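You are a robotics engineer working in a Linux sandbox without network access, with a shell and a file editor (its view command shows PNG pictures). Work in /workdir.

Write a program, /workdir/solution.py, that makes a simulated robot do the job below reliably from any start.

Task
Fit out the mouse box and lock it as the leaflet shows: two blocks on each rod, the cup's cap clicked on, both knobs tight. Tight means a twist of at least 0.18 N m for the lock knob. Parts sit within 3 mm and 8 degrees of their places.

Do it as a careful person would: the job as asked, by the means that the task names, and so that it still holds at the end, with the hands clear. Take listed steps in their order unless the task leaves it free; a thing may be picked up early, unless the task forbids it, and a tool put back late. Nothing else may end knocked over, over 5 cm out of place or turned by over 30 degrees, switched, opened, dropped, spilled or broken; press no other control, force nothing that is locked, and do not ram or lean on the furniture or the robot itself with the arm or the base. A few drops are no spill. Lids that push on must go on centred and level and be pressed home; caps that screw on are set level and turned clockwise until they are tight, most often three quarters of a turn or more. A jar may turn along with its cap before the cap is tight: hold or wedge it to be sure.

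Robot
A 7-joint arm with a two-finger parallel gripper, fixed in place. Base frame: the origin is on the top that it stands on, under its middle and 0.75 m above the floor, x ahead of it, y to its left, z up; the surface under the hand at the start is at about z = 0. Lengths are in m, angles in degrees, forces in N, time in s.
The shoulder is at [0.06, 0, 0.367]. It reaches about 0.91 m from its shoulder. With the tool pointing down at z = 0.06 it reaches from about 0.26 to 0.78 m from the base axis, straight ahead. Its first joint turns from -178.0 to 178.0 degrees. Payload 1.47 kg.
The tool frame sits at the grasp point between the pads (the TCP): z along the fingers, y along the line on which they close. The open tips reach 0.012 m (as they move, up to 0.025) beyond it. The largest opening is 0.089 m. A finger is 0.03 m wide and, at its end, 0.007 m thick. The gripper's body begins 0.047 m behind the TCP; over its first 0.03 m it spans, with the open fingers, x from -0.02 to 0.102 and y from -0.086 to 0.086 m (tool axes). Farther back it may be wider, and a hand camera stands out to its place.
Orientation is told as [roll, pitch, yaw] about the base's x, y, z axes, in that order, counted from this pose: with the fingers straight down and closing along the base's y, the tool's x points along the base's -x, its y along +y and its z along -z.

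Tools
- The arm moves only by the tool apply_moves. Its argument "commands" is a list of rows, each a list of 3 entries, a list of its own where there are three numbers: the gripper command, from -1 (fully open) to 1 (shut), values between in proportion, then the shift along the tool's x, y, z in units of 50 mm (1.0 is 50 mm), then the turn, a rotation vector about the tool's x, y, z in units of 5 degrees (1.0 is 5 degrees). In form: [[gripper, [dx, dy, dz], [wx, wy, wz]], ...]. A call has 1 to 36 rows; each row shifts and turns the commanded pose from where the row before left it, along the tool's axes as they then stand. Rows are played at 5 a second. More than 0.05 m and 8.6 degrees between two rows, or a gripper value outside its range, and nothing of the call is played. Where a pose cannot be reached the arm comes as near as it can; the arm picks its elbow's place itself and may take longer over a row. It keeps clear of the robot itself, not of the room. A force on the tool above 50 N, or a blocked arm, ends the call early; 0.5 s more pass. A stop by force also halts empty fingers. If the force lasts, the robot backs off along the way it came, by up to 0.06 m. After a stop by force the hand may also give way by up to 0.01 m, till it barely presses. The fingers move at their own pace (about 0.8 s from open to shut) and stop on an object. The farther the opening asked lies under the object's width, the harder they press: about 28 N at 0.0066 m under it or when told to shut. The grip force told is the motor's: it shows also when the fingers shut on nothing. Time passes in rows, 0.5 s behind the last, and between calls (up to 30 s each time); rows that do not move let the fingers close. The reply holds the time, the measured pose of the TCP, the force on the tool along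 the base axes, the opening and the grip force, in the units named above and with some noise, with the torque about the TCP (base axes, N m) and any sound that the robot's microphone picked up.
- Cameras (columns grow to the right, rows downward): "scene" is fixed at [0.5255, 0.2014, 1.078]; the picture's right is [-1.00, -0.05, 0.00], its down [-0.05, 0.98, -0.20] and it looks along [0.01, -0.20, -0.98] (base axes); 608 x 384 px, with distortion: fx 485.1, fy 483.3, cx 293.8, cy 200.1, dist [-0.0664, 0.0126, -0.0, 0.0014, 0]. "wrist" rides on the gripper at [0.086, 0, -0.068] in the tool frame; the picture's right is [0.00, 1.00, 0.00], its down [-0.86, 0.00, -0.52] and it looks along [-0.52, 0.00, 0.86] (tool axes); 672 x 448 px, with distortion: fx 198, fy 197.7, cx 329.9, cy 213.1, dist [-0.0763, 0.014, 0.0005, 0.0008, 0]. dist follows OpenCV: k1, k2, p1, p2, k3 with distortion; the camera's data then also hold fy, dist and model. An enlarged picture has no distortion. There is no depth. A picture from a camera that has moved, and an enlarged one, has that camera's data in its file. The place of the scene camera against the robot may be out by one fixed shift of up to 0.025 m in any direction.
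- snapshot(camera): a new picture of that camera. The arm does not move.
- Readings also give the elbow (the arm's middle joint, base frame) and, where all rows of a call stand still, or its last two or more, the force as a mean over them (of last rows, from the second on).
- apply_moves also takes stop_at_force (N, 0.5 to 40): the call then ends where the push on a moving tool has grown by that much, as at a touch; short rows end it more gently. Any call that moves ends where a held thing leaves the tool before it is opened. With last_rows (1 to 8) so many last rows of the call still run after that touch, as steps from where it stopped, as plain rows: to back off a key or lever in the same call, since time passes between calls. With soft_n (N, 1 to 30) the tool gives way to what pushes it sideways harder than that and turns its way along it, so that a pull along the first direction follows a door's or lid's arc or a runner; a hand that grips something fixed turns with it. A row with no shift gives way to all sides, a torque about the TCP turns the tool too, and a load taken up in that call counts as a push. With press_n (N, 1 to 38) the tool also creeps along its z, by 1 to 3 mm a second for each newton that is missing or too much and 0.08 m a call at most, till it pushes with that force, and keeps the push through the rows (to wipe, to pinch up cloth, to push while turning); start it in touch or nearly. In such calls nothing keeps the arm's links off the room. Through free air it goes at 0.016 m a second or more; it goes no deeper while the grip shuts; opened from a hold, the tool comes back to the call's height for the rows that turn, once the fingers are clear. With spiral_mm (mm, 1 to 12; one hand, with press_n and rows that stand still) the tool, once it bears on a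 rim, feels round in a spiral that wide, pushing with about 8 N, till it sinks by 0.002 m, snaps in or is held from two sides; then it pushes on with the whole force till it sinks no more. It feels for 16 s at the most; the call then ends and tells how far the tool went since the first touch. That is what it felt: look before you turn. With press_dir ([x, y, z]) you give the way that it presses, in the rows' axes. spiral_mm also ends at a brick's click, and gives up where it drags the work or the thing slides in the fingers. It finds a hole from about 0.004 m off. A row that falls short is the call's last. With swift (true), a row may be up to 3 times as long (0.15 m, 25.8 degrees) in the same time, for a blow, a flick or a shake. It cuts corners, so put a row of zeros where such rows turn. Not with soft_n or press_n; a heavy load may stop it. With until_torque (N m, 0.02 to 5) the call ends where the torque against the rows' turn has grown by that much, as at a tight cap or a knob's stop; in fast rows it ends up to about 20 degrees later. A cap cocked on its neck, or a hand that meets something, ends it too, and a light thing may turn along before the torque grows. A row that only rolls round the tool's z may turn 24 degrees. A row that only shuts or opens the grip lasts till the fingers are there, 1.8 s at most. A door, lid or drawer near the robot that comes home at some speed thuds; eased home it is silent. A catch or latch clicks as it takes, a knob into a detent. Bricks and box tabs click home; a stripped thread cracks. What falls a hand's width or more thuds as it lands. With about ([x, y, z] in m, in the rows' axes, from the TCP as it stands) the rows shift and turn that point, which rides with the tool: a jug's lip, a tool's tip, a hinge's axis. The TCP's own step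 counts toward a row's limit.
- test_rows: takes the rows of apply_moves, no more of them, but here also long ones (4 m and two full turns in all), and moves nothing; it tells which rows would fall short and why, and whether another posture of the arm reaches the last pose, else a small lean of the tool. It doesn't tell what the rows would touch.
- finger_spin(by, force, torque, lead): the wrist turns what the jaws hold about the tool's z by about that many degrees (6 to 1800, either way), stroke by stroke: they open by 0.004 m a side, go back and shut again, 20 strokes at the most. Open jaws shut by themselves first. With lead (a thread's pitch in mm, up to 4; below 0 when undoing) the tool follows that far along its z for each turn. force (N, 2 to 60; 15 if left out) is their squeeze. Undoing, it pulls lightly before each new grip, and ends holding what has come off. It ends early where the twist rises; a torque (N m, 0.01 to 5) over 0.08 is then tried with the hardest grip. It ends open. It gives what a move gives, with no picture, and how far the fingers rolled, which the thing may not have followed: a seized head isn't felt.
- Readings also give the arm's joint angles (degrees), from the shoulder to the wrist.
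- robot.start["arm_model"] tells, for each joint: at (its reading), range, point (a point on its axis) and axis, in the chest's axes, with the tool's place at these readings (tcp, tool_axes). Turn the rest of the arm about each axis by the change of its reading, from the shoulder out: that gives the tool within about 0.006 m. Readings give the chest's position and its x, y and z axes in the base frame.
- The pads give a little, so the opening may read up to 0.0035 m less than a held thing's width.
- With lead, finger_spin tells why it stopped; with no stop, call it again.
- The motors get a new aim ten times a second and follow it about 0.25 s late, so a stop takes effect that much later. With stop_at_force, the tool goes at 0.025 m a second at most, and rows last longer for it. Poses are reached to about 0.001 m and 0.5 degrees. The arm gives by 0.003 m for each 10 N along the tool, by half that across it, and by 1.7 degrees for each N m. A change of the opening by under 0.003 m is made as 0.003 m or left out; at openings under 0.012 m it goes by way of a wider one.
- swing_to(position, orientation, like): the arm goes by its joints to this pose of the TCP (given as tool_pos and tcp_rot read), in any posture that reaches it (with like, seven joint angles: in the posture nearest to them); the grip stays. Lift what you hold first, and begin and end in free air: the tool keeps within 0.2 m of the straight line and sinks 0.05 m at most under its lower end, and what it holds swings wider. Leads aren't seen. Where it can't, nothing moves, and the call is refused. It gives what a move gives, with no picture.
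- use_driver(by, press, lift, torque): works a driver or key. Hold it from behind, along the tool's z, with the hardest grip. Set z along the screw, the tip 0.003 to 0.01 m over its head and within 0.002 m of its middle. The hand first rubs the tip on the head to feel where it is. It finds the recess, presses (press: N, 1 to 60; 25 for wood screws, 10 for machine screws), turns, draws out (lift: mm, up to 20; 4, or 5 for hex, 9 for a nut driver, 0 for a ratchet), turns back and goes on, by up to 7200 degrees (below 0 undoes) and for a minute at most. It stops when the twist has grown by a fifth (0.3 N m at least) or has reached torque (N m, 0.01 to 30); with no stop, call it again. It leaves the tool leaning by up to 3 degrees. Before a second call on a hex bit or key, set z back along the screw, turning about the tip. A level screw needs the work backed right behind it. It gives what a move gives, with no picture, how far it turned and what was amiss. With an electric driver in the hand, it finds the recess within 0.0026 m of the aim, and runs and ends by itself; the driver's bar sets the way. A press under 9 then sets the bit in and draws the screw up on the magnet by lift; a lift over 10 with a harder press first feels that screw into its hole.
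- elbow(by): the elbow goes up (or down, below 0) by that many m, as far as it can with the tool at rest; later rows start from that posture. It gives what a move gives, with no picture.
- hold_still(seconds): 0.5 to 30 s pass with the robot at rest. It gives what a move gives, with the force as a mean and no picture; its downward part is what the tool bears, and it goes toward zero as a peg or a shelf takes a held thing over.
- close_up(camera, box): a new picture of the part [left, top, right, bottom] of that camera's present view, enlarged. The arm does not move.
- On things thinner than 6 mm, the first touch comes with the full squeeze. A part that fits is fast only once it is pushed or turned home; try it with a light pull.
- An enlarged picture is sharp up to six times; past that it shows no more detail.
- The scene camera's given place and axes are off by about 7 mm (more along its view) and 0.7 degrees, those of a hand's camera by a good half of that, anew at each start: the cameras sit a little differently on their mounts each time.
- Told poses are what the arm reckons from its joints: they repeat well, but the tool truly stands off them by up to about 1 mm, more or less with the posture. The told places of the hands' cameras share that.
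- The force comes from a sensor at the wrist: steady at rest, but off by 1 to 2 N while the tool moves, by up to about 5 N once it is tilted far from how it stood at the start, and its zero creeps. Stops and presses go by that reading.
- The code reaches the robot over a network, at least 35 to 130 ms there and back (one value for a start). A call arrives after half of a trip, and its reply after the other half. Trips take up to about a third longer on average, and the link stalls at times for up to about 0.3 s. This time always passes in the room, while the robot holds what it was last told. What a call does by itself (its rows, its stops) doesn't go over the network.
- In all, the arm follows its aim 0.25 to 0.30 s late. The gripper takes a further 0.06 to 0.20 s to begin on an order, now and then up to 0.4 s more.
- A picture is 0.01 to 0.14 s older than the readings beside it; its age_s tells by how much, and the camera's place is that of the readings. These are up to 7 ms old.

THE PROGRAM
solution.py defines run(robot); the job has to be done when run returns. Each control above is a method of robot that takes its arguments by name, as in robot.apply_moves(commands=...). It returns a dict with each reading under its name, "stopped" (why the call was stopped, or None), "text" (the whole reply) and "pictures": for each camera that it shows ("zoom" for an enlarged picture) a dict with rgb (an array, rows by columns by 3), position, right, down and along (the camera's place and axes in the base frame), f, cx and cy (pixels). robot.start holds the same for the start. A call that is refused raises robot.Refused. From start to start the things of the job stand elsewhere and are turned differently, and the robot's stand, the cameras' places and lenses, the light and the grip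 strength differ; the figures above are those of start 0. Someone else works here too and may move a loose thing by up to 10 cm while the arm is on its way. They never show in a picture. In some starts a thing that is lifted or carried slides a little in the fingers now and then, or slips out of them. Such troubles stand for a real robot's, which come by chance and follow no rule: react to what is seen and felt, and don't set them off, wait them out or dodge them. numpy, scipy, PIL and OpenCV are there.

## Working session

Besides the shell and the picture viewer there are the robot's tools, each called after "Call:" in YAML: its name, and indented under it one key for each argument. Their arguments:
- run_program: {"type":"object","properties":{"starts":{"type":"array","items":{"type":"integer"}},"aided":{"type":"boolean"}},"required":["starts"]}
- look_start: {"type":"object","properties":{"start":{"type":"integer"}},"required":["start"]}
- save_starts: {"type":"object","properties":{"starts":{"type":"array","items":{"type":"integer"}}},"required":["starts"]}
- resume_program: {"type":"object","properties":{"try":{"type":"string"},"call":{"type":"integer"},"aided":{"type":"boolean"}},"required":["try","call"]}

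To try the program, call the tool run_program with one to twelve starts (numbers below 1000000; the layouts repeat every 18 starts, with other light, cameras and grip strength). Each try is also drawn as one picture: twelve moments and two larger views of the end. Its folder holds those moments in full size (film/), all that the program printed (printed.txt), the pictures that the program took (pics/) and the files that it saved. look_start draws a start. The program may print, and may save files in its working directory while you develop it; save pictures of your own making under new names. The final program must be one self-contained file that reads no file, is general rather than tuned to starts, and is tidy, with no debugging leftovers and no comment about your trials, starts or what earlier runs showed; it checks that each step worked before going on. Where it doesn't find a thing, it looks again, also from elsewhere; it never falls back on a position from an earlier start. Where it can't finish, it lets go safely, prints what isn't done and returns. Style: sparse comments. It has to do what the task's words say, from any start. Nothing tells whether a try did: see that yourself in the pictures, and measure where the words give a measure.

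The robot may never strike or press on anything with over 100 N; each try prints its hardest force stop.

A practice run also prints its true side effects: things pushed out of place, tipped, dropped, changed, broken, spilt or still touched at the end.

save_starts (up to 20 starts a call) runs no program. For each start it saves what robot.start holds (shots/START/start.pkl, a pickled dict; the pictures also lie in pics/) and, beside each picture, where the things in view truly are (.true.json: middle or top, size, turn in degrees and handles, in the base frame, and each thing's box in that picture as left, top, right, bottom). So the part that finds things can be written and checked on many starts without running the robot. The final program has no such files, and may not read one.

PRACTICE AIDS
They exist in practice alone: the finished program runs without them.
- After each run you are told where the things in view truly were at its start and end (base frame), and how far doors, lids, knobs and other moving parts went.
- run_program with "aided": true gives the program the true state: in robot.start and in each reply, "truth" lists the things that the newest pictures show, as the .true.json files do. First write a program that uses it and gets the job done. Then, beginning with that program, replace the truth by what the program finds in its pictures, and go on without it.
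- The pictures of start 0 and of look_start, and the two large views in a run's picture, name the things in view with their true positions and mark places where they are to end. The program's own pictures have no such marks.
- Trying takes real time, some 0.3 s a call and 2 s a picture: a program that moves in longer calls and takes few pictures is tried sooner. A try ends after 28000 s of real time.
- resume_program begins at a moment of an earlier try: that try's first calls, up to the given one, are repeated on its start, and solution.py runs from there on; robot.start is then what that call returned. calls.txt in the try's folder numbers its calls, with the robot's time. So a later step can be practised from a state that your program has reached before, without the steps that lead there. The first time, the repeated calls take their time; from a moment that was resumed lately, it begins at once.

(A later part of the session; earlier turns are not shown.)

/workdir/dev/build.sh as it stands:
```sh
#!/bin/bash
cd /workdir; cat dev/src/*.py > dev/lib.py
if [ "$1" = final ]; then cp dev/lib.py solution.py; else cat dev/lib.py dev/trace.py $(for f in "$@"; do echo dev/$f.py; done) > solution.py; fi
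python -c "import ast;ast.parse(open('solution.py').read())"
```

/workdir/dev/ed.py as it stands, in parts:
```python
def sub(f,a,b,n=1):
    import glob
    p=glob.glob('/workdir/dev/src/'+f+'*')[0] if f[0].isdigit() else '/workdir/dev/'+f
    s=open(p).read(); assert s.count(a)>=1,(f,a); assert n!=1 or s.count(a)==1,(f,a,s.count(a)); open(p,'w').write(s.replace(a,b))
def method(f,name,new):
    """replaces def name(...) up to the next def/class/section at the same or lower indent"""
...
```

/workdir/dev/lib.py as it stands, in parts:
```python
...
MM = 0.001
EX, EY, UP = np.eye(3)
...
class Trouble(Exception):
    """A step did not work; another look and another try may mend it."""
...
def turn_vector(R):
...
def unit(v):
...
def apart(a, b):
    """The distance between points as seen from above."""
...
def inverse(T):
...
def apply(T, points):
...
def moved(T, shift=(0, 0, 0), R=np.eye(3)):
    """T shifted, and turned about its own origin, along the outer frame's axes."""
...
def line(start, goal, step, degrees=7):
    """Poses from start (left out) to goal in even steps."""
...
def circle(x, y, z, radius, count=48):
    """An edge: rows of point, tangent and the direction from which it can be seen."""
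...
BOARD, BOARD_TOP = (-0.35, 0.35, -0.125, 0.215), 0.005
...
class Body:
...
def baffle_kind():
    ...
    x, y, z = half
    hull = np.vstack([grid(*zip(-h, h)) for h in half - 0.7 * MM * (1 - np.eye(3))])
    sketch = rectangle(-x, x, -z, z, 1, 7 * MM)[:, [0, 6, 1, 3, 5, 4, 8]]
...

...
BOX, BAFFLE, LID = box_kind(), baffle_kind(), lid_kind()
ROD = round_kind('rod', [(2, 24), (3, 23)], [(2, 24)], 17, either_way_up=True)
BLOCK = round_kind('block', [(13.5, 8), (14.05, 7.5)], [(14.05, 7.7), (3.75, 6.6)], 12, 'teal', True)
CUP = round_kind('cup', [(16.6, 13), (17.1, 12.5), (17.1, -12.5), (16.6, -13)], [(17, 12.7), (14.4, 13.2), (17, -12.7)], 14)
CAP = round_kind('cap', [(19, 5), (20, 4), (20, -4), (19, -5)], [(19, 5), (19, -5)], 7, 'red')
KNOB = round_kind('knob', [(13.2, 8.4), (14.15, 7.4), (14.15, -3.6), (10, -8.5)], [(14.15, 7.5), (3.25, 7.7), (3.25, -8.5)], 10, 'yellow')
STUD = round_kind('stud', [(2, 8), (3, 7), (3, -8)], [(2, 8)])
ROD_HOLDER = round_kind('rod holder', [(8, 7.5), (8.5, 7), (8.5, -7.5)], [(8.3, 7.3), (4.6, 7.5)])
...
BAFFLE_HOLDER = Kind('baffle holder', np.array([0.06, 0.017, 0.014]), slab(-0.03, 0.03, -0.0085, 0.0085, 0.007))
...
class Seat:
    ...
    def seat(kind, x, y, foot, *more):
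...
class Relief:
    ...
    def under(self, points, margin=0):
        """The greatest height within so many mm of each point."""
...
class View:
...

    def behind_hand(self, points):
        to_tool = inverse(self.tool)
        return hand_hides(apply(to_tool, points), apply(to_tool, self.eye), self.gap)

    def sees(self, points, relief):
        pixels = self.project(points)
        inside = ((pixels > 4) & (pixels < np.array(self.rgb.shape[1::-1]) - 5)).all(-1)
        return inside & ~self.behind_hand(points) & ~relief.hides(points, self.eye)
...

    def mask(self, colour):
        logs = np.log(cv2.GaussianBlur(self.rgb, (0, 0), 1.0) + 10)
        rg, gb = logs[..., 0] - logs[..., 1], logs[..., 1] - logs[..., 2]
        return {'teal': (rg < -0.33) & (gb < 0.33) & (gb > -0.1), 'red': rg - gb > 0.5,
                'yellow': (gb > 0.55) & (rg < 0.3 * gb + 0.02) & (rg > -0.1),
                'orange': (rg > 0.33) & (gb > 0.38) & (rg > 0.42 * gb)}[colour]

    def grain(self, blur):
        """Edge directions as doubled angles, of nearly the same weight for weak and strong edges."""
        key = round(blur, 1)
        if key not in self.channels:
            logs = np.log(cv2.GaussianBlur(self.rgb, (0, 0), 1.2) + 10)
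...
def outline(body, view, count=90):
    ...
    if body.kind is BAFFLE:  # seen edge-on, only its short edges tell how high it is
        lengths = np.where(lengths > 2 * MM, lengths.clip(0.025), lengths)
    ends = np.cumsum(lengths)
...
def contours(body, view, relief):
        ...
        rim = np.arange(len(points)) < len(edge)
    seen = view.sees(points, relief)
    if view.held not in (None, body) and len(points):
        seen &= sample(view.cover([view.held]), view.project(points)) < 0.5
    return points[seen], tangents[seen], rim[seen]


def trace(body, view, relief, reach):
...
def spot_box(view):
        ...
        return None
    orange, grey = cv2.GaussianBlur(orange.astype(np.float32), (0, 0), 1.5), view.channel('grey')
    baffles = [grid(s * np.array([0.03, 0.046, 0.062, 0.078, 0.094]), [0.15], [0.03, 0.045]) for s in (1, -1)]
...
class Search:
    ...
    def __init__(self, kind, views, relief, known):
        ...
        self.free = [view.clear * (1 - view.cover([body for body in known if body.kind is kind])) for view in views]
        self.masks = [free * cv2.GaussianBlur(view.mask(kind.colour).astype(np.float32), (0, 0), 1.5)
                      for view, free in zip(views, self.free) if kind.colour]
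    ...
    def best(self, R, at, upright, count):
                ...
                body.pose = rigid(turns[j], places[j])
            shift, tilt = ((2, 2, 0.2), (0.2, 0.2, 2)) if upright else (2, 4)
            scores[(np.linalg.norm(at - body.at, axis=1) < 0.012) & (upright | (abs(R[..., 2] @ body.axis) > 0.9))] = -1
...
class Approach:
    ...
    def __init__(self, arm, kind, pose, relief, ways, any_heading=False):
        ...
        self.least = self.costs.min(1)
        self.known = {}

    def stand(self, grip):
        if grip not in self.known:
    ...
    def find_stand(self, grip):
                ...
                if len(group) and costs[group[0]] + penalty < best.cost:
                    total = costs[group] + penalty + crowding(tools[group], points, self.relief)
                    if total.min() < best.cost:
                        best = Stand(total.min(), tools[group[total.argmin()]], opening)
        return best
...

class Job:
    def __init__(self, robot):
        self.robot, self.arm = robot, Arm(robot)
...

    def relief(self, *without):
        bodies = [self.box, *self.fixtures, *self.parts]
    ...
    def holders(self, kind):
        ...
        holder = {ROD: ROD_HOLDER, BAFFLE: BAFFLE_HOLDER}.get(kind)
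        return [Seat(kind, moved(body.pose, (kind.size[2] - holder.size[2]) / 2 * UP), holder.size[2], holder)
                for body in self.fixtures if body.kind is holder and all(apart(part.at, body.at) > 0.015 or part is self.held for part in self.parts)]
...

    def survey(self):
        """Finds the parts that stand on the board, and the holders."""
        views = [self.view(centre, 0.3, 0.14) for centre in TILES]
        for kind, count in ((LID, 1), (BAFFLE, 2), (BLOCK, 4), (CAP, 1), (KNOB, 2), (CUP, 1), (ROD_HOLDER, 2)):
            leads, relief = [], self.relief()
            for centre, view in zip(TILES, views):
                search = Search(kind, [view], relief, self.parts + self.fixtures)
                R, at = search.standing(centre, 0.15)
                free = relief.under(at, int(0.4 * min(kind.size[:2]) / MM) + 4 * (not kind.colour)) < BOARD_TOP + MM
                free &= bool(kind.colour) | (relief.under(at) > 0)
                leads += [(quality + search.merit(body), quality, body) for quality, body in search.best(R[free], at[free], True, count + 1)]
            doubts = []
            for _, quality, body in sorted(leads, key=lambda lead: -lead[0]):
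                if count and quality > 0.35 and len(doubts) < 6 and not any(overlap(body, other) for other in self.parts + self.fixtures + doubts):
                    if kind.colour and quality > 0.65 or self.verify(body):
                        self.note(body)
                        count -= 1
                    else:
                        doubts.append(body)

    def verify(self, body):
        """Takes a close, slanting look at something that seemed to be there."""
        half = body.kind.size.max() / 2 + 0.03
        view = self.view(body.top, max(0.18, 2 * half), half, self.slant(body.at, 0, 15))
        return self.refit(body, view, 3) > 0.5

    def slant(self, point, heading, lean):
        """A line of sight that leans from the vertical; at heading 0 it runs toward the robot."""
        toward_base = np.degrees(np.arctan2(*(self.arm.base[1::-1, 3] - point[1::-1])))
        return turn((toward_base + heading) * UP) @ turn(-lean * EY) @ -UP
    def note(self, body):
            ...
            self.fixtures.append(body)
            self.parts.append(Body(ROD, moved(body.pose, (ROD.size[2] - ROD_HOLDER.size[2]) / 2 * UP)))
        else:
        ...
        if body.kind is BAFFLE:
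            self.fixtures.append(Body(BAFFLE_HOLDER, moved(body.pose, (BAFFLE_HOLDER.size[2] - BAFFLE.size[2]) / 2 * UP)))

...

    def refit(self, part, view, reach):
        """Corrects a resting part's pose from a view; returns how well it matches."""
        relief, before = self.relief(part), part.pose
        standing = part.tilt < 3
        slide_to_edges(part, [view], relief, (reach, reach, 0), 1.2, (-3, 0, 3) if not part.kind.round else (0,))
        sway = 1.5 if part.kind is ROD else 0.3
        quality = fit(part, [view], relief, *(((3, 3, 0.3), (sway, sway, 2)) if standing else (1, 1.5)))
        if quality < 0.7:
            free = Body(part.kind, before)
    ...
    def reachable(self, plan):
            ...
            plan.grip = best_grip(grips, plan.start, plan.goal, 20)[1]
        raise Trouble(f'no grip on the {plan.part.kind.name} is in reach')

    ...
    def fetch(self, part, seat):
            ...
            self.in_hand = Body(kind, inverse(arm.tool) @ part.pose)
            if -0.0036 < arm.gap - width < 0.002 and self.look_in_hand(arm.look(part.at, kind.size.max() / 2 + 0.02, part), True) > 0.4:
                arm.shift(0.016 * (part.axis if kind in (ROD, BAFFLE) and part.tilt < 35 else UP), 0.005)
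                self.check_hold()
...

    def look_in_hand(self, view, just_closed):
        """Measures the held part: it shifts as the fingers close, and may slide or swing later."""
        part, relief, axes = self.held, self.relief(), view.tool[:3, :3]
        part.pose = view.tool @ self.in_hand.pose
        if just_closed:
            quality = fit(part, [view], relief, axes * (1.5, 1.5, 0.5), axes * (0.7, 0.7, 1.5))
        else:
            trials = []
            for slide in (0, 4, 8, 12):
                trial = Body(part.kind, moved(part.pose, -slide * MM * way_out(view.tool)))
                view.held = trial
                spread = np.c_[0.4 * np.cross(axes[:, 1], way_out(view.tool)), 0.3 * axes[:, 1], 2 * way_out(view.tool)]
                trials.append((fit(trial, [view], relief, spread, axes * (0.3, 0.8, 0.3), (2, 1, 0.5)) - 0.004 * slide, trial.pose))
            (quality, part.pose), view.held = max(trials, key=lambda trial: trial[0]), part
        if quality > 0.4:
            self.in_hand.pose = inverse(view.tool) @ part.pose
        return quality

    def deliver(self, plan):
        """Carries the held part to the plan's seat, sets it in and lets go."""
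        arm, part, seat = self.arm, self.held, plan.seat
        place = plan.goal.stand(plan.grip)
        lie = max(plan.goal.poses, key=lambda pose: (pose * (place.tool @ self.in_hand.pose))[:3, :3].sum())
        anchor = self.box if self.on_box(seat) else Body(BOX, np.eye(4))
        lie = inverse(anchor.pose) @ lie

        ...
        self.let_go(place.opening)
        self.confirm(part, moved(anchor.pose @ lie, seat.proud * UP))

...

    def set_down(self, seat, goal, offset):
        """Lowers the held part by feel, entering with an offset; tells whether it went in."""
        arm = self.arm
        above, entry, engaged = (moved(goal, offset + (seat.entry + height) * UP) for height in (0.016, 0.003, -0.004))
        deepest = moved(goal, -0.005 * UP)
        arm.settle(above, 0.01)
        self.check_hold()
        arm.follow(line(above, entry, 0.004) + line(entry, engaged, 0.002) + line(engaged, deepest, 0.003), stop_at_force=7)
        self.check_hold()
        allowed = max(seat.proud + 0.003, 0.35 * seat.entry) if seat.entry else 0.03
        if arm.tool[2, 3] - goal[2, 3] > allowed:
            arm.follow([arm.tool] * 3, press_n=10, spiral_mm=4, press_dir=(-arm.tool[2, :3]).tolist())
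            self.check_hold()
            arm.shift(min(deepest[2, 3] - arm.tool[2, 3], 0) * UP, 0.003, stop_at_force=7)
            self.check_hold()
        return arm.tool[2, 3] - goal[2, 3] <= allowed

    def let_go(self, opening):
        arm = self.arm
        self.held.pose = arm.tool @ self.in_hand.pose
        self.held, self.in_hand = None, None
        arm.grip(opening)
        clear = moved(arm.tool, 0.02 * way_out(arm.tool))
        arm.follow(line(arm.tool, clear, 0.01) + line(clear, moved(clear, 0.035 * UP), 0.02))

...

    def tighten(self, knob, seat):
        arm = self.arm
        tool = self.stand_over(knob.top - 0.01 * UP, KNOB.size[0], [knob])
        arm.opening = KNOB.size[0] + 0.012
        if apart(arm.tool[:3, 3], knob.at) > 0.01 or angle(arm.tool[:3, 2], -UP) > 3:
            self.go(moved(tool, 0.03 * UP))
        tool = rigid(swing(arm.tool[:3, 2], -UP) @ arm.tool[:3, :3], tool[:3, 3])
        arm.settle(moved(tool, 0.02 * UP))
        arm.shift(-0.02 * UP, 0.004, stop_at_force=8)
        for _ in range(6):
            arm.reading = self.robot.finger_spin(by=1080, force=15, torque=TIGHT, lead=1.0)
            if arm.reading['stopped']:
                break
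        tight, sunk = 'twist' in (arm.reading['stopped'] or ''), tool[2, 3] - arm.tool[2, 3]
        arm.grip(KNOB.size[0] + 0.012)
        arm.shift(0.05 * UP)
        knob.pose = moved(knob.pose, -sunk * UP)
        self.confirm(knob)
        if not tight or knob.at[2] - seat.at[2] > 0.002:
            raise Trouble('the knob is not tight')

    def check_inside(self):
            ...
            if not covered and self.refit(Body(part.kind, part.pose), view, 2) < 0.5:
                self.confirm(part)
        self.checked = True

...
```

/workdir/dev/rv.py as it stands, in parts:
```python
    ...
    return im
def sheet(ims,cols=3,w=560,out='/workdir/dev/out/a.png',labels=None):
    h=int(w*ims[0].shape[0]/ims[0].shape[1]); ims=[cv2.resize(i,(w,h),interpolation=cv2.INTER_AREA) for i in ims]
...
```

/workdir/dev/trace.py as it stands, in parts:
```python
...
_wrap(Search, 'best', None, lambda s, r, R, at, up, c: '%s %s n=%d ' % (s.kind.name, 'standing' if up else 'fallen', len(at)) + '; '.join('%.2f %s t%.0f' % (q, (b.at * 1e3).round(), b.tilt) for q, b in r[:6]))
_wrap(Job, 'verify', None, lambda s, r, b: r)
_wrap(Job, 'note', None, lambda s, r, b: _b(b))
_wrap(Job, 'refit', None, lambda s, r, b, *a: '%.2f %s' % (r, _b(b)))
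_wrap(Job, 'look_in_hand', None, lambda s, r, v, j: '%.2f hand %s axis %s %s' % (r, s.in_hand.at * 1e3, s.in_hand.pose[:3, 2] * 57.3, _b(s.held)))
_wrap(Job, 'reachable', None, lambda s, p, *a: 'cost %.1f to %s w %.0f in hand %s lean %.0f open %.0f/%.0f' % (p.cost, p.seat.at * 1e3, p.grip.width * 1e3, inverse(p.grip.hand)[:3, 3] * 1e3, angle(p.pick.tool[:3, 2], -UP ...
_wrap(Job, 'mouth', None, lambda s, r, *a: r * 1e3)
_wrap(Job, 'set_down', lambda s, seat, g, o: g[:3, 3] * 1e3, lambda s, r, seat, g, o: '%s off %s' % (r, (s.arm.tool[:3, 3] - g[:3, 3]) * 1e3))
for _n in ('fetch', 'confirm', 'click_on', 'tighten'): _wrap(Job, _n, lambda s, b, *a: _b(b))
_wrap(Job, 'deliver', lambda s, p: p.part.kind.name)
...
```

```bash
cd /workdir && cat > /tmp/e3.py <<'E'
import sys; sys.path.insert(0,'/workdir/dev')
from ed import *
sub('20',"half - 0.7 * MM * (1 - np.eye(3))","half - 1.3 * MM * (1 - np.eye(3))")
sub('30',"np.where(lengths > 2 * MM, lengths.clip(0.025), lengths)","np.where(lengths > 1.2 * MM, lengths.clip(0.012), lengths)")
sub('30',"""    seen = view.sees(points, relief)
""","""    seen = view.sees(points, relief)
    if body.kind is BLOCK and len(points):  # no edge shows against another block
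        centre, pixels = view.project(body.at), view.project(points)
        beside = pixels + unit(pixels - centre) * 2 * MM * view.scale(body.at)
        seen &= ~rim | (sample(view.mask('teal'), beside) < 0.5)
""")
method('30','mask','''
    def mask(self, colour):
        if (colour, 'mask') not in self.channels:
            logs = np.log(cv2.GaussianBlur(self.rgb, (0, 0), 1.0) + 10)
            rg, gb = logs[..., 0] - logs[..., 1], logs[..., 1] - logs[..., 2]
            masks = {'teal': (rg < -0.33) & (gb < 0.33) & (gb > -0.1), 'red': rg - gb > 0.5,
                     'yellow': (gb > 0.55) & (rg < 0.3 * gb + 0.02) & (rg > -0.1),
                     'orange': (rg > 0.33) & (gb > 0.38) & (rg > 0.42 * gb)}
            self.channels[colour, 'mask'] = masks[colour].astype(np.float32)
        return self.channels[colour, 'mask']
''')
sub('30',"cv2.GaussianBlur(orange.astype(np.float32), (0, 0), 1.5)","cv2.GaussianBlur(orange, (0, 0), 1.5)")
sub('35',"view.mask(kind.colour).astype(np.float32)","view.mask(kind.colour)")
sub('35',"((2, 2, 0.2), (0.2, 0.2, 2))","((2, 2, 0.1), (0.05, 0.05, 2))")
sub('50',"""                    total = costs[group] + penalty + crowding(tools[group], points, self.relief)
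""","""                    total = costs[group] + penalty + crowding(tools[group], points, self.relief)
                    total += 0.5 * self.relief.hides(self.poses[order[group], :3, 3], tools[group, :3] @ self.eye)
""")
sub('50',"""        self.known = {}

    def stand""","""        self.eye, self.known = arm.camera[:, 3], {}

    def stand""")
method('60','survey','''
    def survey(self):
        """Finds the parts that stand on the board, and the holders."""
        views = [self.view(centre, 0.3, 0.14) for centre in TILES]
        for kind, count in ((LID, 1), (BAFFLE, 2), (BLOCK, 4), (CAP, 1), (KNOB, 2), (CUP, 1), (ROD_HOLDER, 2)):
            leads, doubts, relief = [], [], self.relief()

            def free(at):
                alone = relief.under(at, int(0.4 * min(kind.size[:2]) / MM) + 5 * (not kind.colour)) < BOARD_TOP + MM
                return alone & (bool(kind.colour) | (relief.under(at) > 0))

            for centre, view in zip(TILES, views):
                search = Search(kind, [view], relief, self.parts + self.fixtures)
                R, at = search.standing(centre, 0.15)
                found = search.best(R[free(at)], at[free(at)], True, count + 1)
                leads += [(quality + search.merit(body), quality, body) for quality, body in found if quality > 0.35 and free(body.at)]
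            for _, quality, body in sorted(leads, key=lambda lead: -lead[0]):
                if count and len(doubts) < 6 and not any(overlap(body, other) for other in self.parts + self.fixtures + doubts):
                    if kind.colour and quality > 0.65 or self.verify(body):
                        self.note(body)
                        count -= 1
                    else:
                        doubts.append(body)
''')
method('60','verify','''
    def verify(self, body):
        """Takes a close, slanting look at something that seemed to be there."""
        half = body.kind.size.max() / 2 + 0.03
        view = self.view(body.top, max(0.18, 2 * half), half, self.slant(body.at, 0, 15))
        if body.kind is ROD_HOLDER:
            return self.refit(body, view, 3) > 0.45 and self.refit(resting_in(body, ROD), view, 0) > 0.6
        return self.refit(body, view, 3) > 0.55
''')
sub('60',"Body(ROD, moved(body.pose, (ROD.size[2] - ROD_HOLDER.size[2]) / 2 * UP))","resting_in(body, ROD)")
sub('60',"Body(BAFFLE_HOLDER, moved(body.pose, (BAFFLE_HOLDER.size[2] - BAFFLE.size[2]) / 2 * UP))","resting_in(body, BAFFLE_HOLDER)")
sub('60',"moved(body.pose, (kind.size[2] - holder.size[2]) / 2 * UP)","resting_in(body, kind).pose")
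sub('60','''class Job:
''','''def resting_in(body, kind):
    """A body of another kind on the same foot: a holder's part, or a part's holder."""
    return Body(kind, moved(body.pose, (kind.size[2] - body.kind.size[2]) / 2 * UP))


class Job:
''')
method('60','refit','''
    def refit(self, part, view, reach):
        """Corrects a resting part's pose from a view; returns how well it matches."""
        relief = self.relief(part)
        slide_to_edges(part, [view], relief, (reach, reach, 0), 1.2, (-3, 0, 3) if not part.kind.round else (0,))
        sway = {ROD: 1.0, BAFFLE: 0.2}.get(part.kind, 0.1)
        return fit(part, [view], relief, *(((3, 3, 0.1), (sway, sway, 2)) if part.tilt < 3 else ((1, 1, 0.15), 1)))
''')
method('60','look_in_hand','''
    def look_in_hand(self, view, just_closed):
        """Measures the held part: it shifts as the fingers close, and may slide or swing later."""
        part, relief, axes, up = self.held, self.relief(), view.tool[:3, :3], way_out(view.tool)
        part.pose, sideways = view.tool @ self.in_hand.pose, np.cross(axes[:, 1], up)
        if len(contours(part, view, relief)[0]) < 30:
            return None
        if just_closed:
            trials = [(0, 0, 0, (1.5, 1.5, 0.1), (0.5, 1, 1.5))]
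        else:
            trials = [(0, 0, 0, (0.15, 0.3, 0.15), 0.2)] + [(0.12, slide, 0, (0.3, 0.3, 2), (0.3, 1.5, 0.3)) for slide in (0, 4, 8, 12, 16)]
        results = []
        for doubt, slide, _, shift, tilt in trials:
            view.held = Body(part.kind, moved(part.pose, -slide * MM * up))
            quality = fit(view.held, [view], relief, np.c_[sideways, axes[:, 1], up] * shift, axes * tilt, (2, 1, 0.5))
            results.append((quality - doubt - 0.002 * slide, view.held.pose))
        (quality, pose), view.held = max(results, key=lambda result: result[0]), part
        if quality > 0.35:
            part.pose, self.in_hand.pose = pose, inverse(view.tool) @ pose
        return quality
''')
sub('60',"""            if -0.0036 < arm.gap - width < 0.002 and self.look_in_hand(arm.look(part.at, kind.size.max() / 2 + 0.02, part), True) > 0.4:
""","""            if -0.0036 < arm.gap - width < 0.002 and (self.look_in_hand(arm.look(part.at, kind.size.max() / 2 + 0.02, part), True) or 1) > 0.25:
""")
method('60','set_down','''
    def set_down(self, seat, goal, offset):
        """Lowers the held part by feel, entering with an offset; tells whether it went in."""
        arm, force = self.arm, 5 if seat.kind is ROD else 7
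        above, entry, engaged = (moved(goal, offset + (seat.entry + height) * UP) for height in (0.016, 0.003, -0.004))
        deepest = moved(goal, -0.005 * UP)
        arm.settle(above, 0.01)
        self.check_hold()
        arm.follow(line(above, entry, 0.004) + line(entry, engaged, 0.002) + line(engaged, deepest, 0.003), stop_at_force=force)
        allowed = max(seat.proud + 0.003, 0.35 * seat.entry) if seat.entry else 0.03
        gained, searched = 1.0, False
        for _ in range(7):
            self.check_hold()
            height = arm.tool[2, 3] - goal[2, 3]
            if height <= allowed or searched and gained < 0.7 * MM:
                break
            if gained < 0.7 * MM:
                arm.follow([arm.tool] * 3, press_n=force + 3, spiral_mm=4, press_dir=(-arm.tool[2, :3]).tolist())
                searched = True
            else:
                arm.shift(-(height + 0.005) * UP, 0.002, stop_at_force=force)
            gained = height - (arm.tool[2, 3] - goal[2, 3])
        return arm.tool[2, 3] - goal[2, 3] <= allowed
''')
method('60','confirm','''
    def confirm(self, part, pose):
        """Checks by sight that a part sits in a pose."""
        arm, kind, at = self.arm, part.kind, pose[:3, 3]
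        half, anchor = kind.size.max() / 2 + 0.035, self.anchor(part)
        part.pose, pose = pose, inverse(anchor.pose) @ pose
        if arm.tool[2, 3] > 0.125:
            arm.grip(FULL_GAP)
        normal = part.pose[:3, 1] * np.sign(part.pose[:3, 1] @ (self.box.at + 0.2 * EY - at))
        for direction in (-UP - 0.45 * normal, 0.45 * normal - UP) if kind is BAFFLE else (None, self.slant(at, 0, 15)):
            view = arm.look(at, half) if direction is None else self.view(at, max(0.18, 2 * half), half, direction)
            if anchor is self.box and kind not in (LID, KNOB):
                self.track_box(view)
            part.pose = anchor.pose @ pose
            if self.refit(part, view, 2) > 0.55 and apart(part.at, apply(anchor.pose, pose[:3, 3])) < 0.003:
                return
        self.lose(part, 'is not where it was put')
''')
sub('60',"""        anchor = self.box if self.on_box(seat) else Body(BOX, np.eye(4))
""","""        anchor = self.anchor(seat)
""")
sub('60',"""    def relief(self, *without):""","""    def anchor(self, body):
        \"\"\"What a body moves with: the box, or the bench.\"\"\"
        return self.box if self.on_box(body) else Body(BOX, np.eye(4))

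    def relief(self, *without):""")
sub('60',"""        self.confirm(part, moved(anchor.pose @ lie, seat.proud * UP))""","""        pose = anchor.pose @ lie
        self.confirm(part, moved(pose, np.clip(part.at[2] - pose[2, 3], seat.proud / 2, seat.proud) * UP))""")
method('60','click_on','''
    def press(self, part, seat, forces):
        """Sets the closed fingertips on a part with each of some forces; tells whether it clicked, and notes its height."""
        arm, heard = self.arm, False
        below = [other for other in self.parts if apart(other.at, part.at) < 0.01]
        tool = self.stand_over(np.r_[part.at[:2], seat.at[2] + part.kind.size[2] / 2], 0, below)
        self.go(moved(tool, 0.04 * UP))
        arm.grip(0)
        arm.settle(moved(tool, (seat.proud + 0.006) * UP))
        for force in forces:
            arm.shift(tool[:3, 3] - (0.004 + 0.0004 * force) * UP - arm.tool[:3, 3], 0.002 if force > 5 else 0.001, stop_at_force=force)
            heard |= 'snap' in arm.reading['text'] or 'click' in arm.reading['text']
            proud = arm.tool[2, 3] - tool[2, 3]
            arm.shift(0.006 * UP)
        arm.shift(0.05 * UP)
        part.pose = moved(part.pose, (seat.at[2] + proud - part.at[2]) * UP)
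        return heard

    def click_on(self, cap, seat):
        heard = self.press(cap, seat, (30, 3))
        self.confirm(cap, cap.pose)
        if not heard and cap.at[2] - seat.at[2] > 0.0005:
            raise Trouble('the cap did not click on')
''')
method('60','tighten','''
    def tighten(self, knob, seat):
        arm = self.arm
        tool = self.stand_over(knob.top - 0.01 * UP, KNOB.size[0], [knob])
        arm.opening = KNOB.size[0] + 0.012
        self.go(moved(tool, 0.03 * UP))
        arm.settle(moved(tool, 0.02 * UP))
        arm.shift(-0.02 * UP, 0.004, stop_at_force=8)
        for _ in range(5):
            arm.reading = self.robot.finger_spin(by=1080, force=15, torque=TIGHT, lead=1.0)
            if arm.reading['stopped']:
                break
        tight = 'twist' in (arm.reading['stopped'] or '')
        arm.grip(KNOB.size[0] + 0.012)
        arm.shift(0.03 * UP)
        self.press(knob, seat, (3,))
        if not tight or knob.at[2] - seat.at[2] > 0.002:
            self.confirm(knob, knob.pose)
            raise Trouble('the knob is not tight')
''')
sub('60',"""                self.confirm(part)
""","""                self.confirm(part, part.pose)
""")
sub('60',"""        raise Trouble(f'no grip on the {plan.part.kind.name} is in reach')""","""        self.lose(plan.part, 'cannot be gripped')""")
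sub('trace.py',"'%.2f hand %s axis %s %s' % (r,","'%.2f hand %s axis %s %s' % (r or -1,")
sub('trace.py',"('fetch', 'confirm', 'click_on', 'tighten')","('fetch', 'confirm', 'click_on', 'tighten')")
sub('trace.py',"_wrap(Job, 'verify'","_wrap(Job, 'press', None, lambda s, r, b, seat, f: '%s proud %.1f' % (r, (b.at[2] - seat.at[2]) * 1e3))\n_wrap(Job, 'verify'")
E
python /tmp/e3.py && dev/build.sh && cd dev && cat > t_slide.py <<'E'
from rv import *
class A: pass
for name in sys.argv[1:]:
    r=Run(name)
    for n in r.by('deliver'):
        if r.held(n) is None: continue
        j=Job.__new__(Job); j.held=r.held(n); j.in_hand=Body(j.held.kind,r.V[n]['in_hand'].copy()); rel=r.relief(n); j.relief=lambda:rel
        v=r.view(n); v.held=j.held; b=j.in_hand.pose.copy(); q=j.look_in_hand(v,False)
        t=min(r.truth(n,j.held.kind),key=lambda t:np.linalg.norm(t[1]-j.held.at),default=None)
        print(name,n,j.held.kind.name,'q %.2f'%(q or -1),'d',(j.in_hand.at-b[:3,3])*1e3,turn_vector(j.in_hand.pose[:3,:3]@b[:3,:3].T),'err',t and (j.held.at-t[1])*1e3)
E
python t_slide.py 013_start6 014_start7
```

```text
013_start6 55 baffle q 0.34 d [0. 0. 0.] [0. 0. 0.] err [ 0.48 -0.15 11.19]
013_start6 192 baffle q 0.25 d [0. 0. 0.] [0. 0. 0.] err [-1.66  3.96  2.95]
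013_start6 229 baffle q -1.00 d [0. 0. 0.] [0. 0. 0.] err [ 0.33 -3.32 -0.49]
013_start6 237 baffle q -1.00 d [0. 0. 0.] [0. 0. 0.] err [ 0.51  1.68 -0.87]
014_start7 64 baffle q 0.34 d [0. 0. 0.] [0. 0. 0.] err [-2.39  1.43 -1.67]
014_start7 89 baffle q 0.34 d [0. 0. 0.] [0. 0. 0.] err [-2.39  1.1  -0.09]
014_start7 114 rod q 0.83 d [-0.05 -0.07 -0.04] [-0.06  0.01  0.  ] err [-1.63  0.22  0.33]
014_start7 135 rod q 0.81 d [-0.06 -0.05 -0.58] [-0.1  -1.65 -0.  ] err [-4.22 -0.4  -3.47]
014_start7 158 rod q 0.76 d [0.01 0.14 0.01] [-0.04 -0.    0.  ] err [-1.25  0.54 -0.03]
014_start7 196 block q 0.84 d [-0.05 -0.05 -0.08] [-0.    0.01 -0.  ] err [-0.79  0.33  0.5 ]
014_start7 217 block q 0.66 d [-0.01  0.23 -0.03] [-0.01 -0.   -0.  ] err [-0.4   0.69  0.13]
014_start7 238 block q 0.60 d [-0.07 -0.02 -0.07] [-0.    0.01 -0.  ] err [-0.6   1.1  -0.56]
014_start7 259 block q 0.51 d [-0.04  0.43 -0.04] [ 0.    0.01 -0.  ] err [-1.15  1.07 -0.41]
014_start7 280 cup q 0.81 d [ 0.06 -0.01  0.  ] [ 0.01 -0.03 -0.  ] err [-0.58  0.13 -0.14]
014_start7 300 cap q 0.59 d [ 0.01  0.05 -1.03] [-0.01 -0.82 -0.  ] err [-1.21 -0.14  0.87]
014_start7 340 lid q 0.97 d [-0.08  0.28 -0.01] [-0.27 -0.05 -0.05] err [-0.38  0.35  0.2 ]
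014_start7 361 knob q 0.67 d [ 0.04 -0.27  0.06] [-0.01  0.02  0.  ] err [-1.01  1.44 -0.17]
014_start7 394 knob q 0.67 d [-0.08 -0.14 -0.06] [ 0.01  0.03 -0.  ] err [-2.1   1.29 -0.24]
```

```bash
cd /workdir/dev && cat >> rv.py <<'E'
E
python - <<'E'
s=open('/workdir/dev/rv.py').read()
s=s.replace("def sheet(","""def hits(v,b,rel,sc=2,w=300,h=900,gam=.7):
    im=draw(v,sc=sc,gam=gam); P,_,rim=contours(b,v,rel); Q,N,c=trace(b,v,rel,MM); ok=abs((N*(Q-v.eye)).sum(1))<max(.4*MM,1/v.scale(b.at))
    for pts,col in ((P,(0,0,255)),(Q[ok],(0,255,0))):
        for u in v.project(pts): cv2.circle(im,tuple(np.round((u+.5)*sc-.5).astype(int).tolist()),2,col,-1)
    u=(v.project(b.hull).max(0)+v.project(b.hull).min(0))/2*sc; im=np.pad(im,((900,900),(900,900),(0,0)))
    return im[int(u[1])+900-h//2:int(u[1])+900+h//2,int(u[0])+900-w//2:int(u[0])+900+w//2]
def sheet(""")
open('/workdir/dev/rv.py','w').write(s)
E
cat > /tmp/t.py <<'E'
import sys; sys.path.insert(0,'/workdir/dev')
from rv import *
ims=[]
for name,n,sl in (('013_start6',55,0),('013_start6',55,11.2),('014_start7',64,-1.5),('014_start7',89,0),('014_start2',63,0),('014_start1',65,0)):
    r=Run(name); v=r.view(n); b=r.held(n); b.pose=moved(b.pose,-sl*MM*UP); v.held=b; rel=r.relief(n)
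    q=fit(b,[v],rel,(1,1,.1),(.3,.3,.3),(3,2,1,.5)); print(q,(b.at-r.held(n).at)*1e3)
    ims.append(hits(v,b,rel,2.8,260))
cv2.imwrite('out/a.png',np.hstack(ims))
E
python /tmp/t.py
```

```text
0.35135135135135137 [1.42 0.24 0.02]
0.44155844155844154 [  1.4    0.47 -11.17]
0.5365853658536586 [ 0.93 -0.96  1.52]
0.4805194805194805 [ 1.11 -0.3  -0.  ]
0.6962025316455697 [ 0.71 -0.46 -0.01]
0.5272727272727272 [-0.04  0.41  0.  ]
```

View /workdir/dev/out/a.png

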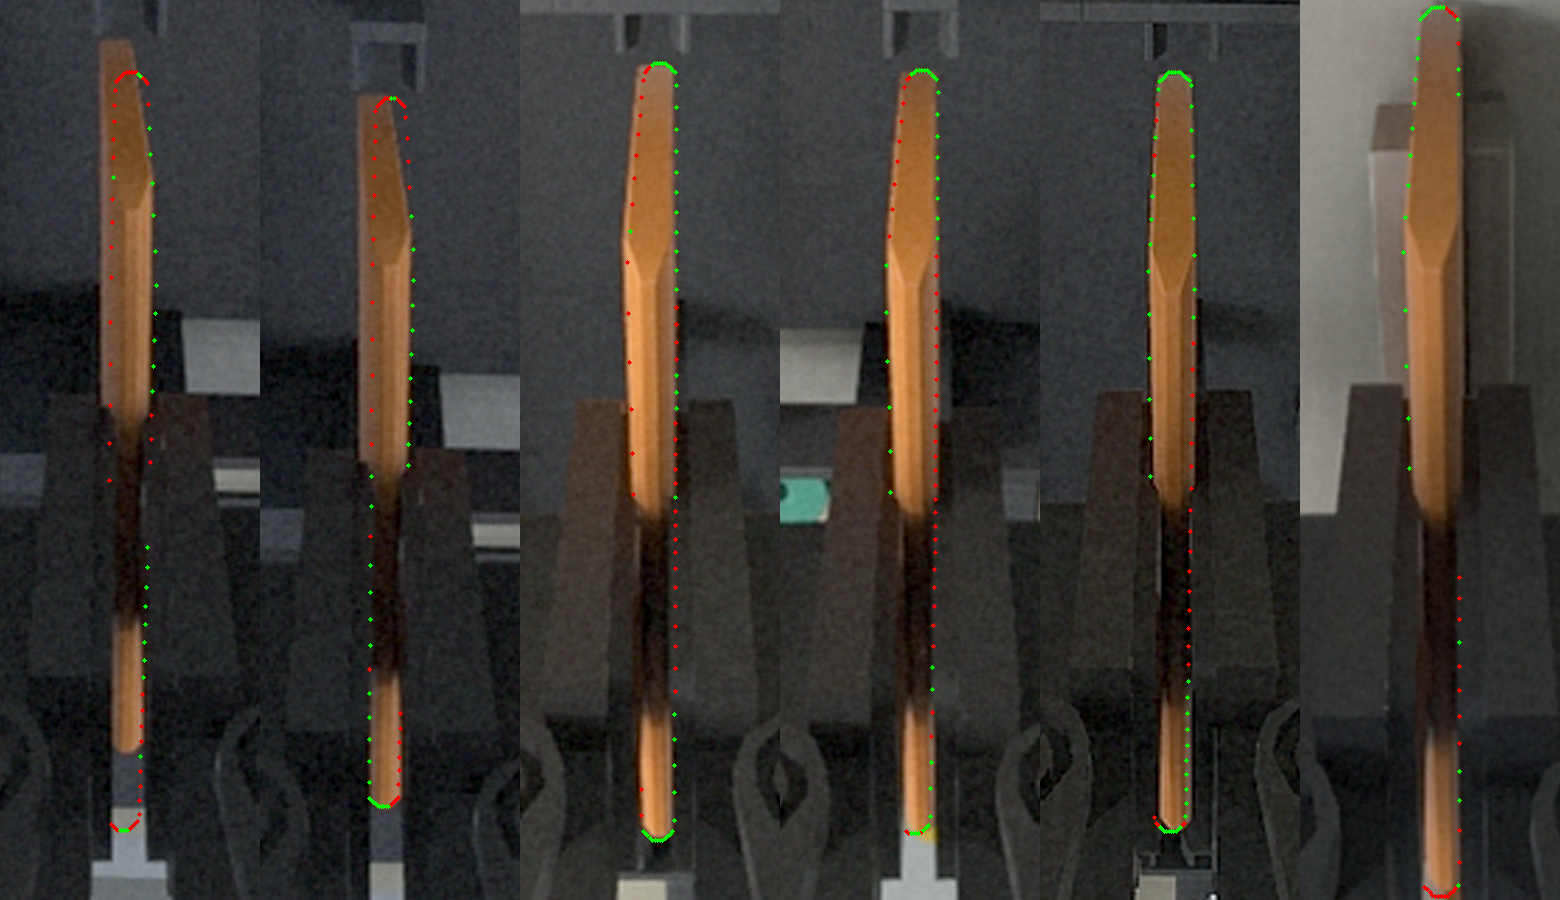

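```bash
cd /workdir/dev && cat > /tmp/t.py <<'E'
import sys; sys.path.insert(0,'/workdir/dev')
from rv import *
r=Run('013_start6'); ns=r.by('inspect')+r.by('fetch'); print(r.by('inspect'),r.by('fetch'))
ims=[]
for n in r.by('inspect')[:3]:
    v=r.view(n); m=v.mask('orange'); k,lab,st,cen=cv2.connectedComponentsWithStats(m.astype(np.uint8)); i=1+np.argmax(st[1:,4]); x,y,w,h=st[i,:4]
    im=draw(v)[max(y-15,0):y+h+15,max(x-15,0):x+w+15]; s=620/max(im.shape[:2]); im=cv2.resize(im,None,fx=s,fy=s,interpolation=cv2.INTER_CUBIC)
    ims.append(np.pad(im,((0,622-im.shape[0]),(0,622-im.shape[1]),(0,0))))
cv2.imwrite('out/a.png',np.hstack(ims))
print([t for k,p,t in r.truth(55) if k is BAFFLE])
E
python /tmp/t.py
```

```text
[84, 87, 90, 108, 111, 114, 145, 148, 151, 169, 172, 175, 209, 212, 216, 248, 251, 255, 282, 285, 288, 305, 308, 311] [45, 52, 66, 69, 76, 93, 100, 118, 121, 128, 139, 154, 161, 178, 181, 188, 203, 219, 226, 258, 265, 276, 291, 314, 321]
[{'name': 'baffle', 'centre': [0.627, 0.015, 0.03], 'size': [0.084, 0.004, 0.049], 'yaw': 180.0, 'tilt': 0, 'foot_top_z': [0.005, 0.054]}, {'name': 'baffle', 'centre': [0.631, -0.123, 0.117], 'size': [0.084, 0.004, 0.049], 'yaw': 1.0, 'tilt': 3, 'foot_top_z': [0.091, 0.143]}]
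```

View /workdir/dev/out/a.png

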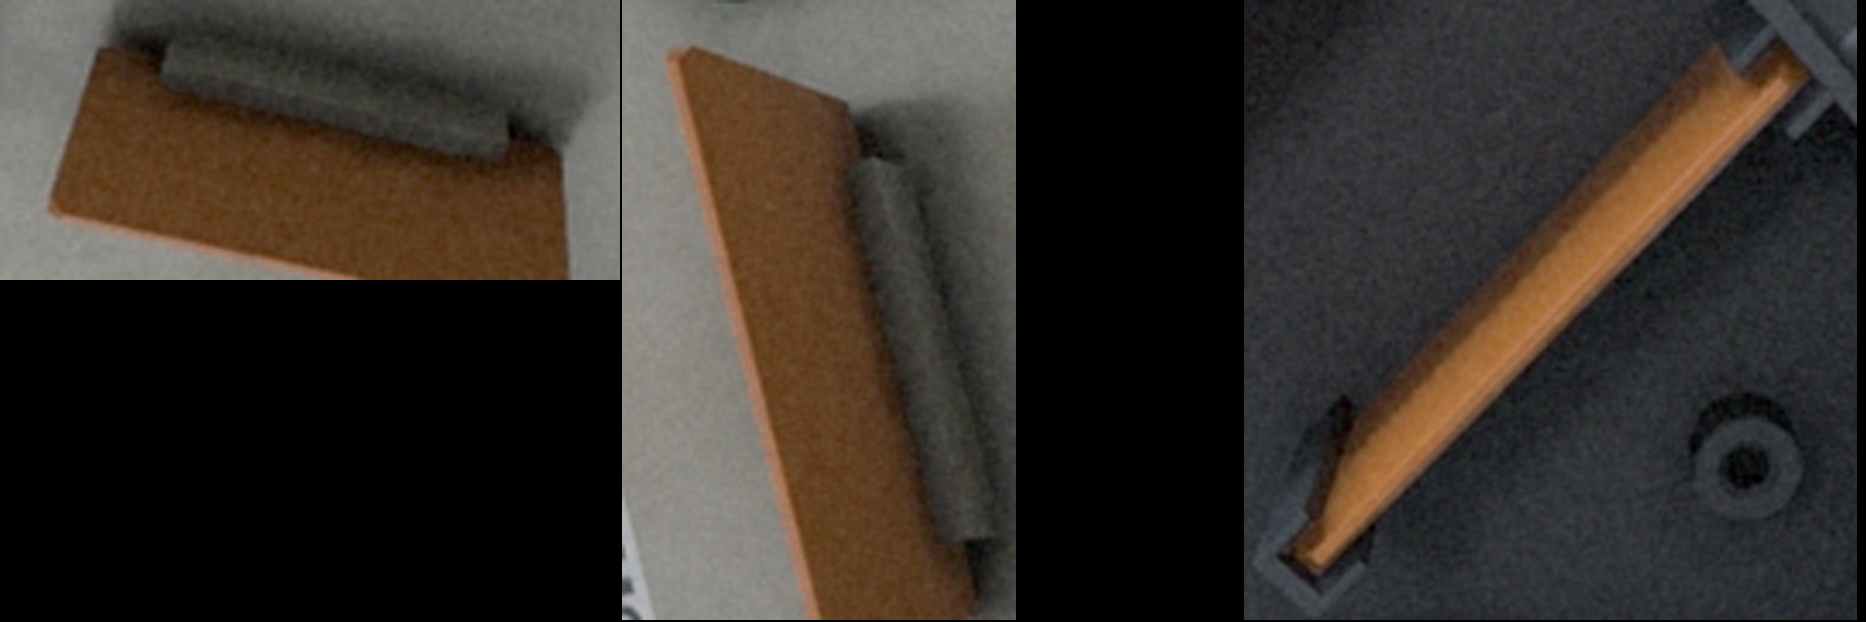

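```bash
cd /workdir/dev && sed -i "s/r.by('inspect')\[:3\]/(172,181,314)/" /tmp/t.py && python /tmp/t.py >/dev/null
```

```text
(no output)
```

View /workdir/dev/out/a.png

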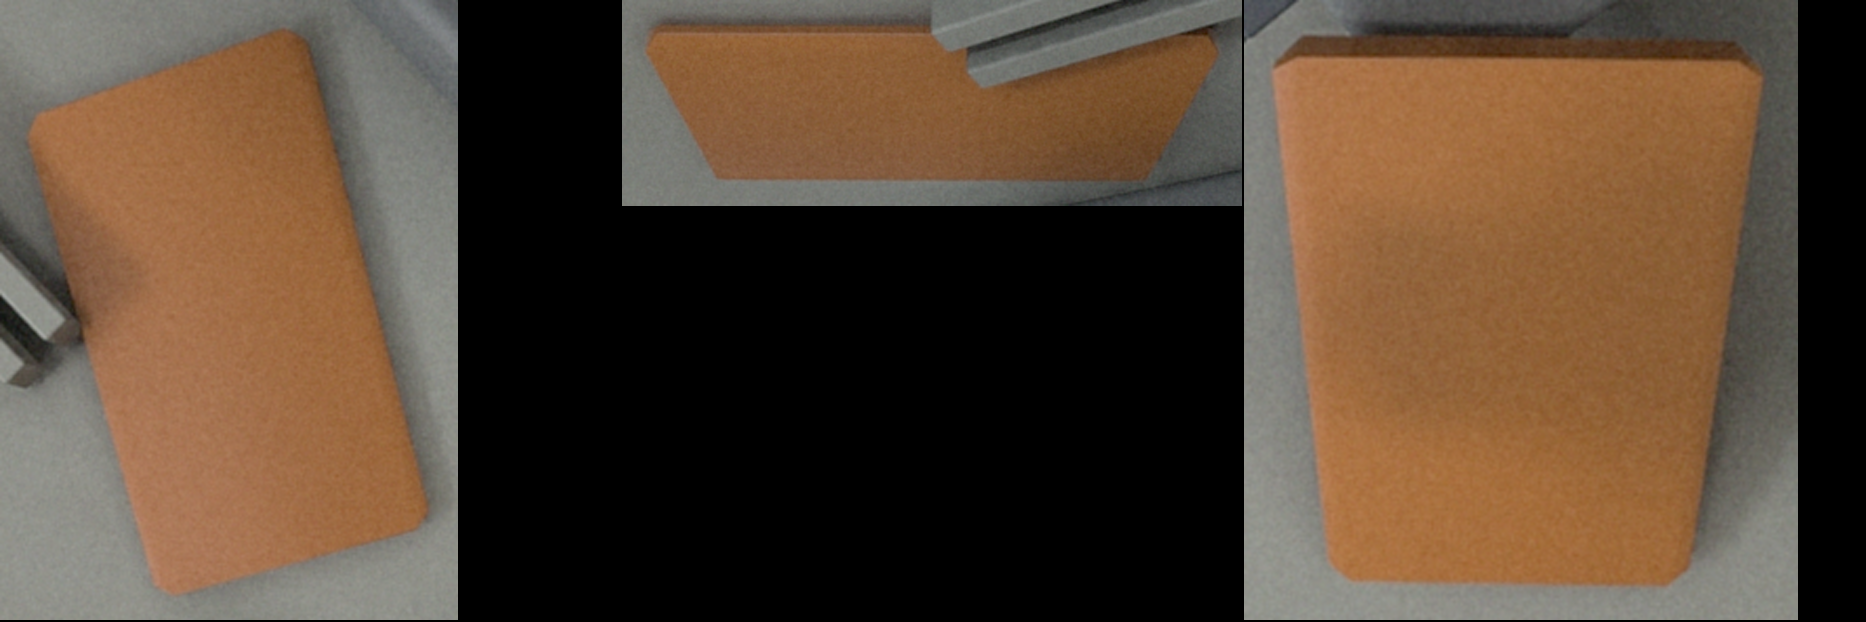

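```bash
cd /workdir && cat > /tmp/e4.py <<'E'
import sys; sys.path.insert(0,'/workdir/dev')
from ed import *
sub('20',"for h in half - 1.3 * MM * (1 - np.eye(3))])","for h in half - np.array([(0, 0, 2.5), (2.5, 1.3, 0)]) * MM])")
method('30','behind_hand','''
    def behind_hand(self, points):
        to_tool, gap = inverse(self.tool), self.gap
        if self.held:
            to_tool, gap = moved(to_tool, -apply(to_tool, self.held.at) * EY), gap - 1.5 * MM
        return hand_hides(apply(to_tool, points), apply(to_tool, self.eye), gap)
''')
sub('30',"np.where(lengths > 1.2 * MM, lengths.clip(0.012), lengths)","np.where(lengths > 1.2 * MM, lengths.clip(0.015), lengths)")
sub('60',"(0.3, 0.3, 2), (0.3, 1.5, 0.3))","(0.4, 0.4, 2), (0.8, 1.5, 0.8))")
E
python /tmp/e4.py && dev/build.sh && cd dev && python t_slide.py 013_start6 014_start7 014_start2 | grep "baffle\|rod\|cap" && cat > t_ref.py <<'E'
from rv import *
for name in sys.argv[1:]:
    r=Run(name)
    for n in r.by('fetch'):
        if r.held(n) is not None: continue
        v=r.view(n); bs=r.bodies(n); c=np.array(v.rgb.shape[1::-1])/2
        b=min([b for b in bs if b.kind.pinches and b.kind not in (STUD,ROD_HOLDER)],key=lambda b:np.linalg.norm(v.project(b.at)-c))
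        j=Job.__new__(Job); j.relief=lambda p:r.relief(n,[x for x in bs if x is not p]); q=j.refit(b,v,7)
        t=min(r.truth(n,b.kind),key=lambda t:np.linalg.norm(t[1]-b.at),default=None)
        print(name,n,b.kind.name,'q %.2f'%q,'tilt %.1f'%b.tilt,'err',t and (b.at-t[1])*1e3)
E
python t_ref.py 014_start7 014_start2 014_start1| grep "baffle\|rod"
```

```text
013_start6 55 baffle q 0.60 d [ 0.16 -0.27  8.73] [ 2.51  0.47 -0.56] err [ 0.29 -0.52  2.47]
013_start6 192 baffle q 0.22 d [0. 0. 0.] [0. 0. 0.] err [-1.66  3.96  2.95]
013_start6 229 baffle q -1.00 d [0. 0. 0.] [0. 0. 0.] err [ 0.33 -3.32 -0.49]
013_start6 237 baffle q -1.00 d [0. 0. 0.] [0. 0. 0.] err [ 0.51  1.68 -0.87]
014_start7 64 baffle q 0.64 d [ 0.08  0.76 -1.6 ] [-0.82 -0.57 -0.96] err [-2.3   0.66 -0.08]
014_start7 89 baffle q 0.58 d [0.09 0.67 0.29] [-0.81 -0.17 -0.97] err [-2.3   0.44 -0.39]
014_start7 114 rod q 1.00 d [-0.07  0.27 -0.07] [ 0.02  0.03 -0.  ] err [-1.48 -0.08  0.36]
014_start7 135 rod q 0.74 d [0.01 0.15 0.03] [-0.01 -0.06  0.  ] err [-4.06 -0.54 -4.07]
014_start7 158 rod q 0.84 d [0.07 0.46 0.07] [ 0.02 -0.01  0.  ] err [-1.08  0.26 -0.08]
014_start7 300 cap q 0.58 d [ 0.07  0.09 -1.03] [-0.11 -1.07 -0.01] err [-1.17 -0.08  0.87]
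014_start2 63 baffle q 0.67 d [ 0.52  0.5  -0.46] [ 0.75  0.01 -0.4 ] err [-0.05 -0.01  0.59]
014_start2 88 baffle q 0.78 d [0.41 0.24 0.26] [ 0.3   0.37 -0.59] err [ 1.06  0.53 -0.44]
014_start2 113 rod q 0.75 d [ 0.05 -0.05  0.04] [ 0.02 -0.    0.  ] err [ 0.78 -0.4   0.25]
014_start2 136 rod q 0.78 d [ 0.   -0.06  0.02] [-0.04 -0.03 -0.  ] err [ 0.1  -0.28 -0.23]
014_start2 260 cap q 0.51 d [-0.21 -0.46 -1.58] [-0.4  -0.68  0.05] err [ 0.97 -0.01  1.14]
014_start7 54 baffle q 0.80 tilt 0.7 err [-1.18  0.53 -0.24]
014_start7 79 baffle q 0.84 tilt 0.7 err [-0.98  0.49 -0.26]
014_start7 104 rod q 0.89 tilt 0.0 err [-1.04  0.25  0.28]
014_start7 127 rod q 0.85 tilt 0.6 err [-3.25 -1.23 -4.56]
014_start7 148 rod q 0.96 tilt 0.1 err [-1.24  0.64  0.28]
014_start2 53 baffle q 0.90 tilt 0.7 err [ 0.63 -0.33 -0.63]
014_start2 78 baffle q 0.90 tilt 0.7 err [ 0.32  0.55 -0.63]
014_start2 103 rod q 0.84 tilt 0.1 err [ 0.77  0.05 -0.08]
014_start2 126 rod q 0.95 tilt 0.1 err [ 0.54 -0.02 -0.1 ]
014_start1 58 baffle q 0.87 tilt 0.7 err [ 0.71  1.58 -0.79]
014_start1 83 baffle q 0.98 tilt 0.6 err [ 1.35  1.61 -0.77]
014_start1 106 rod q 0.38 tilt 0.4 err [155.21 225.17  -0.2 ]
014_start1 121 rod q 0.93 tilt 0.1 err [ 1.49  0.66 -0.24]
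```

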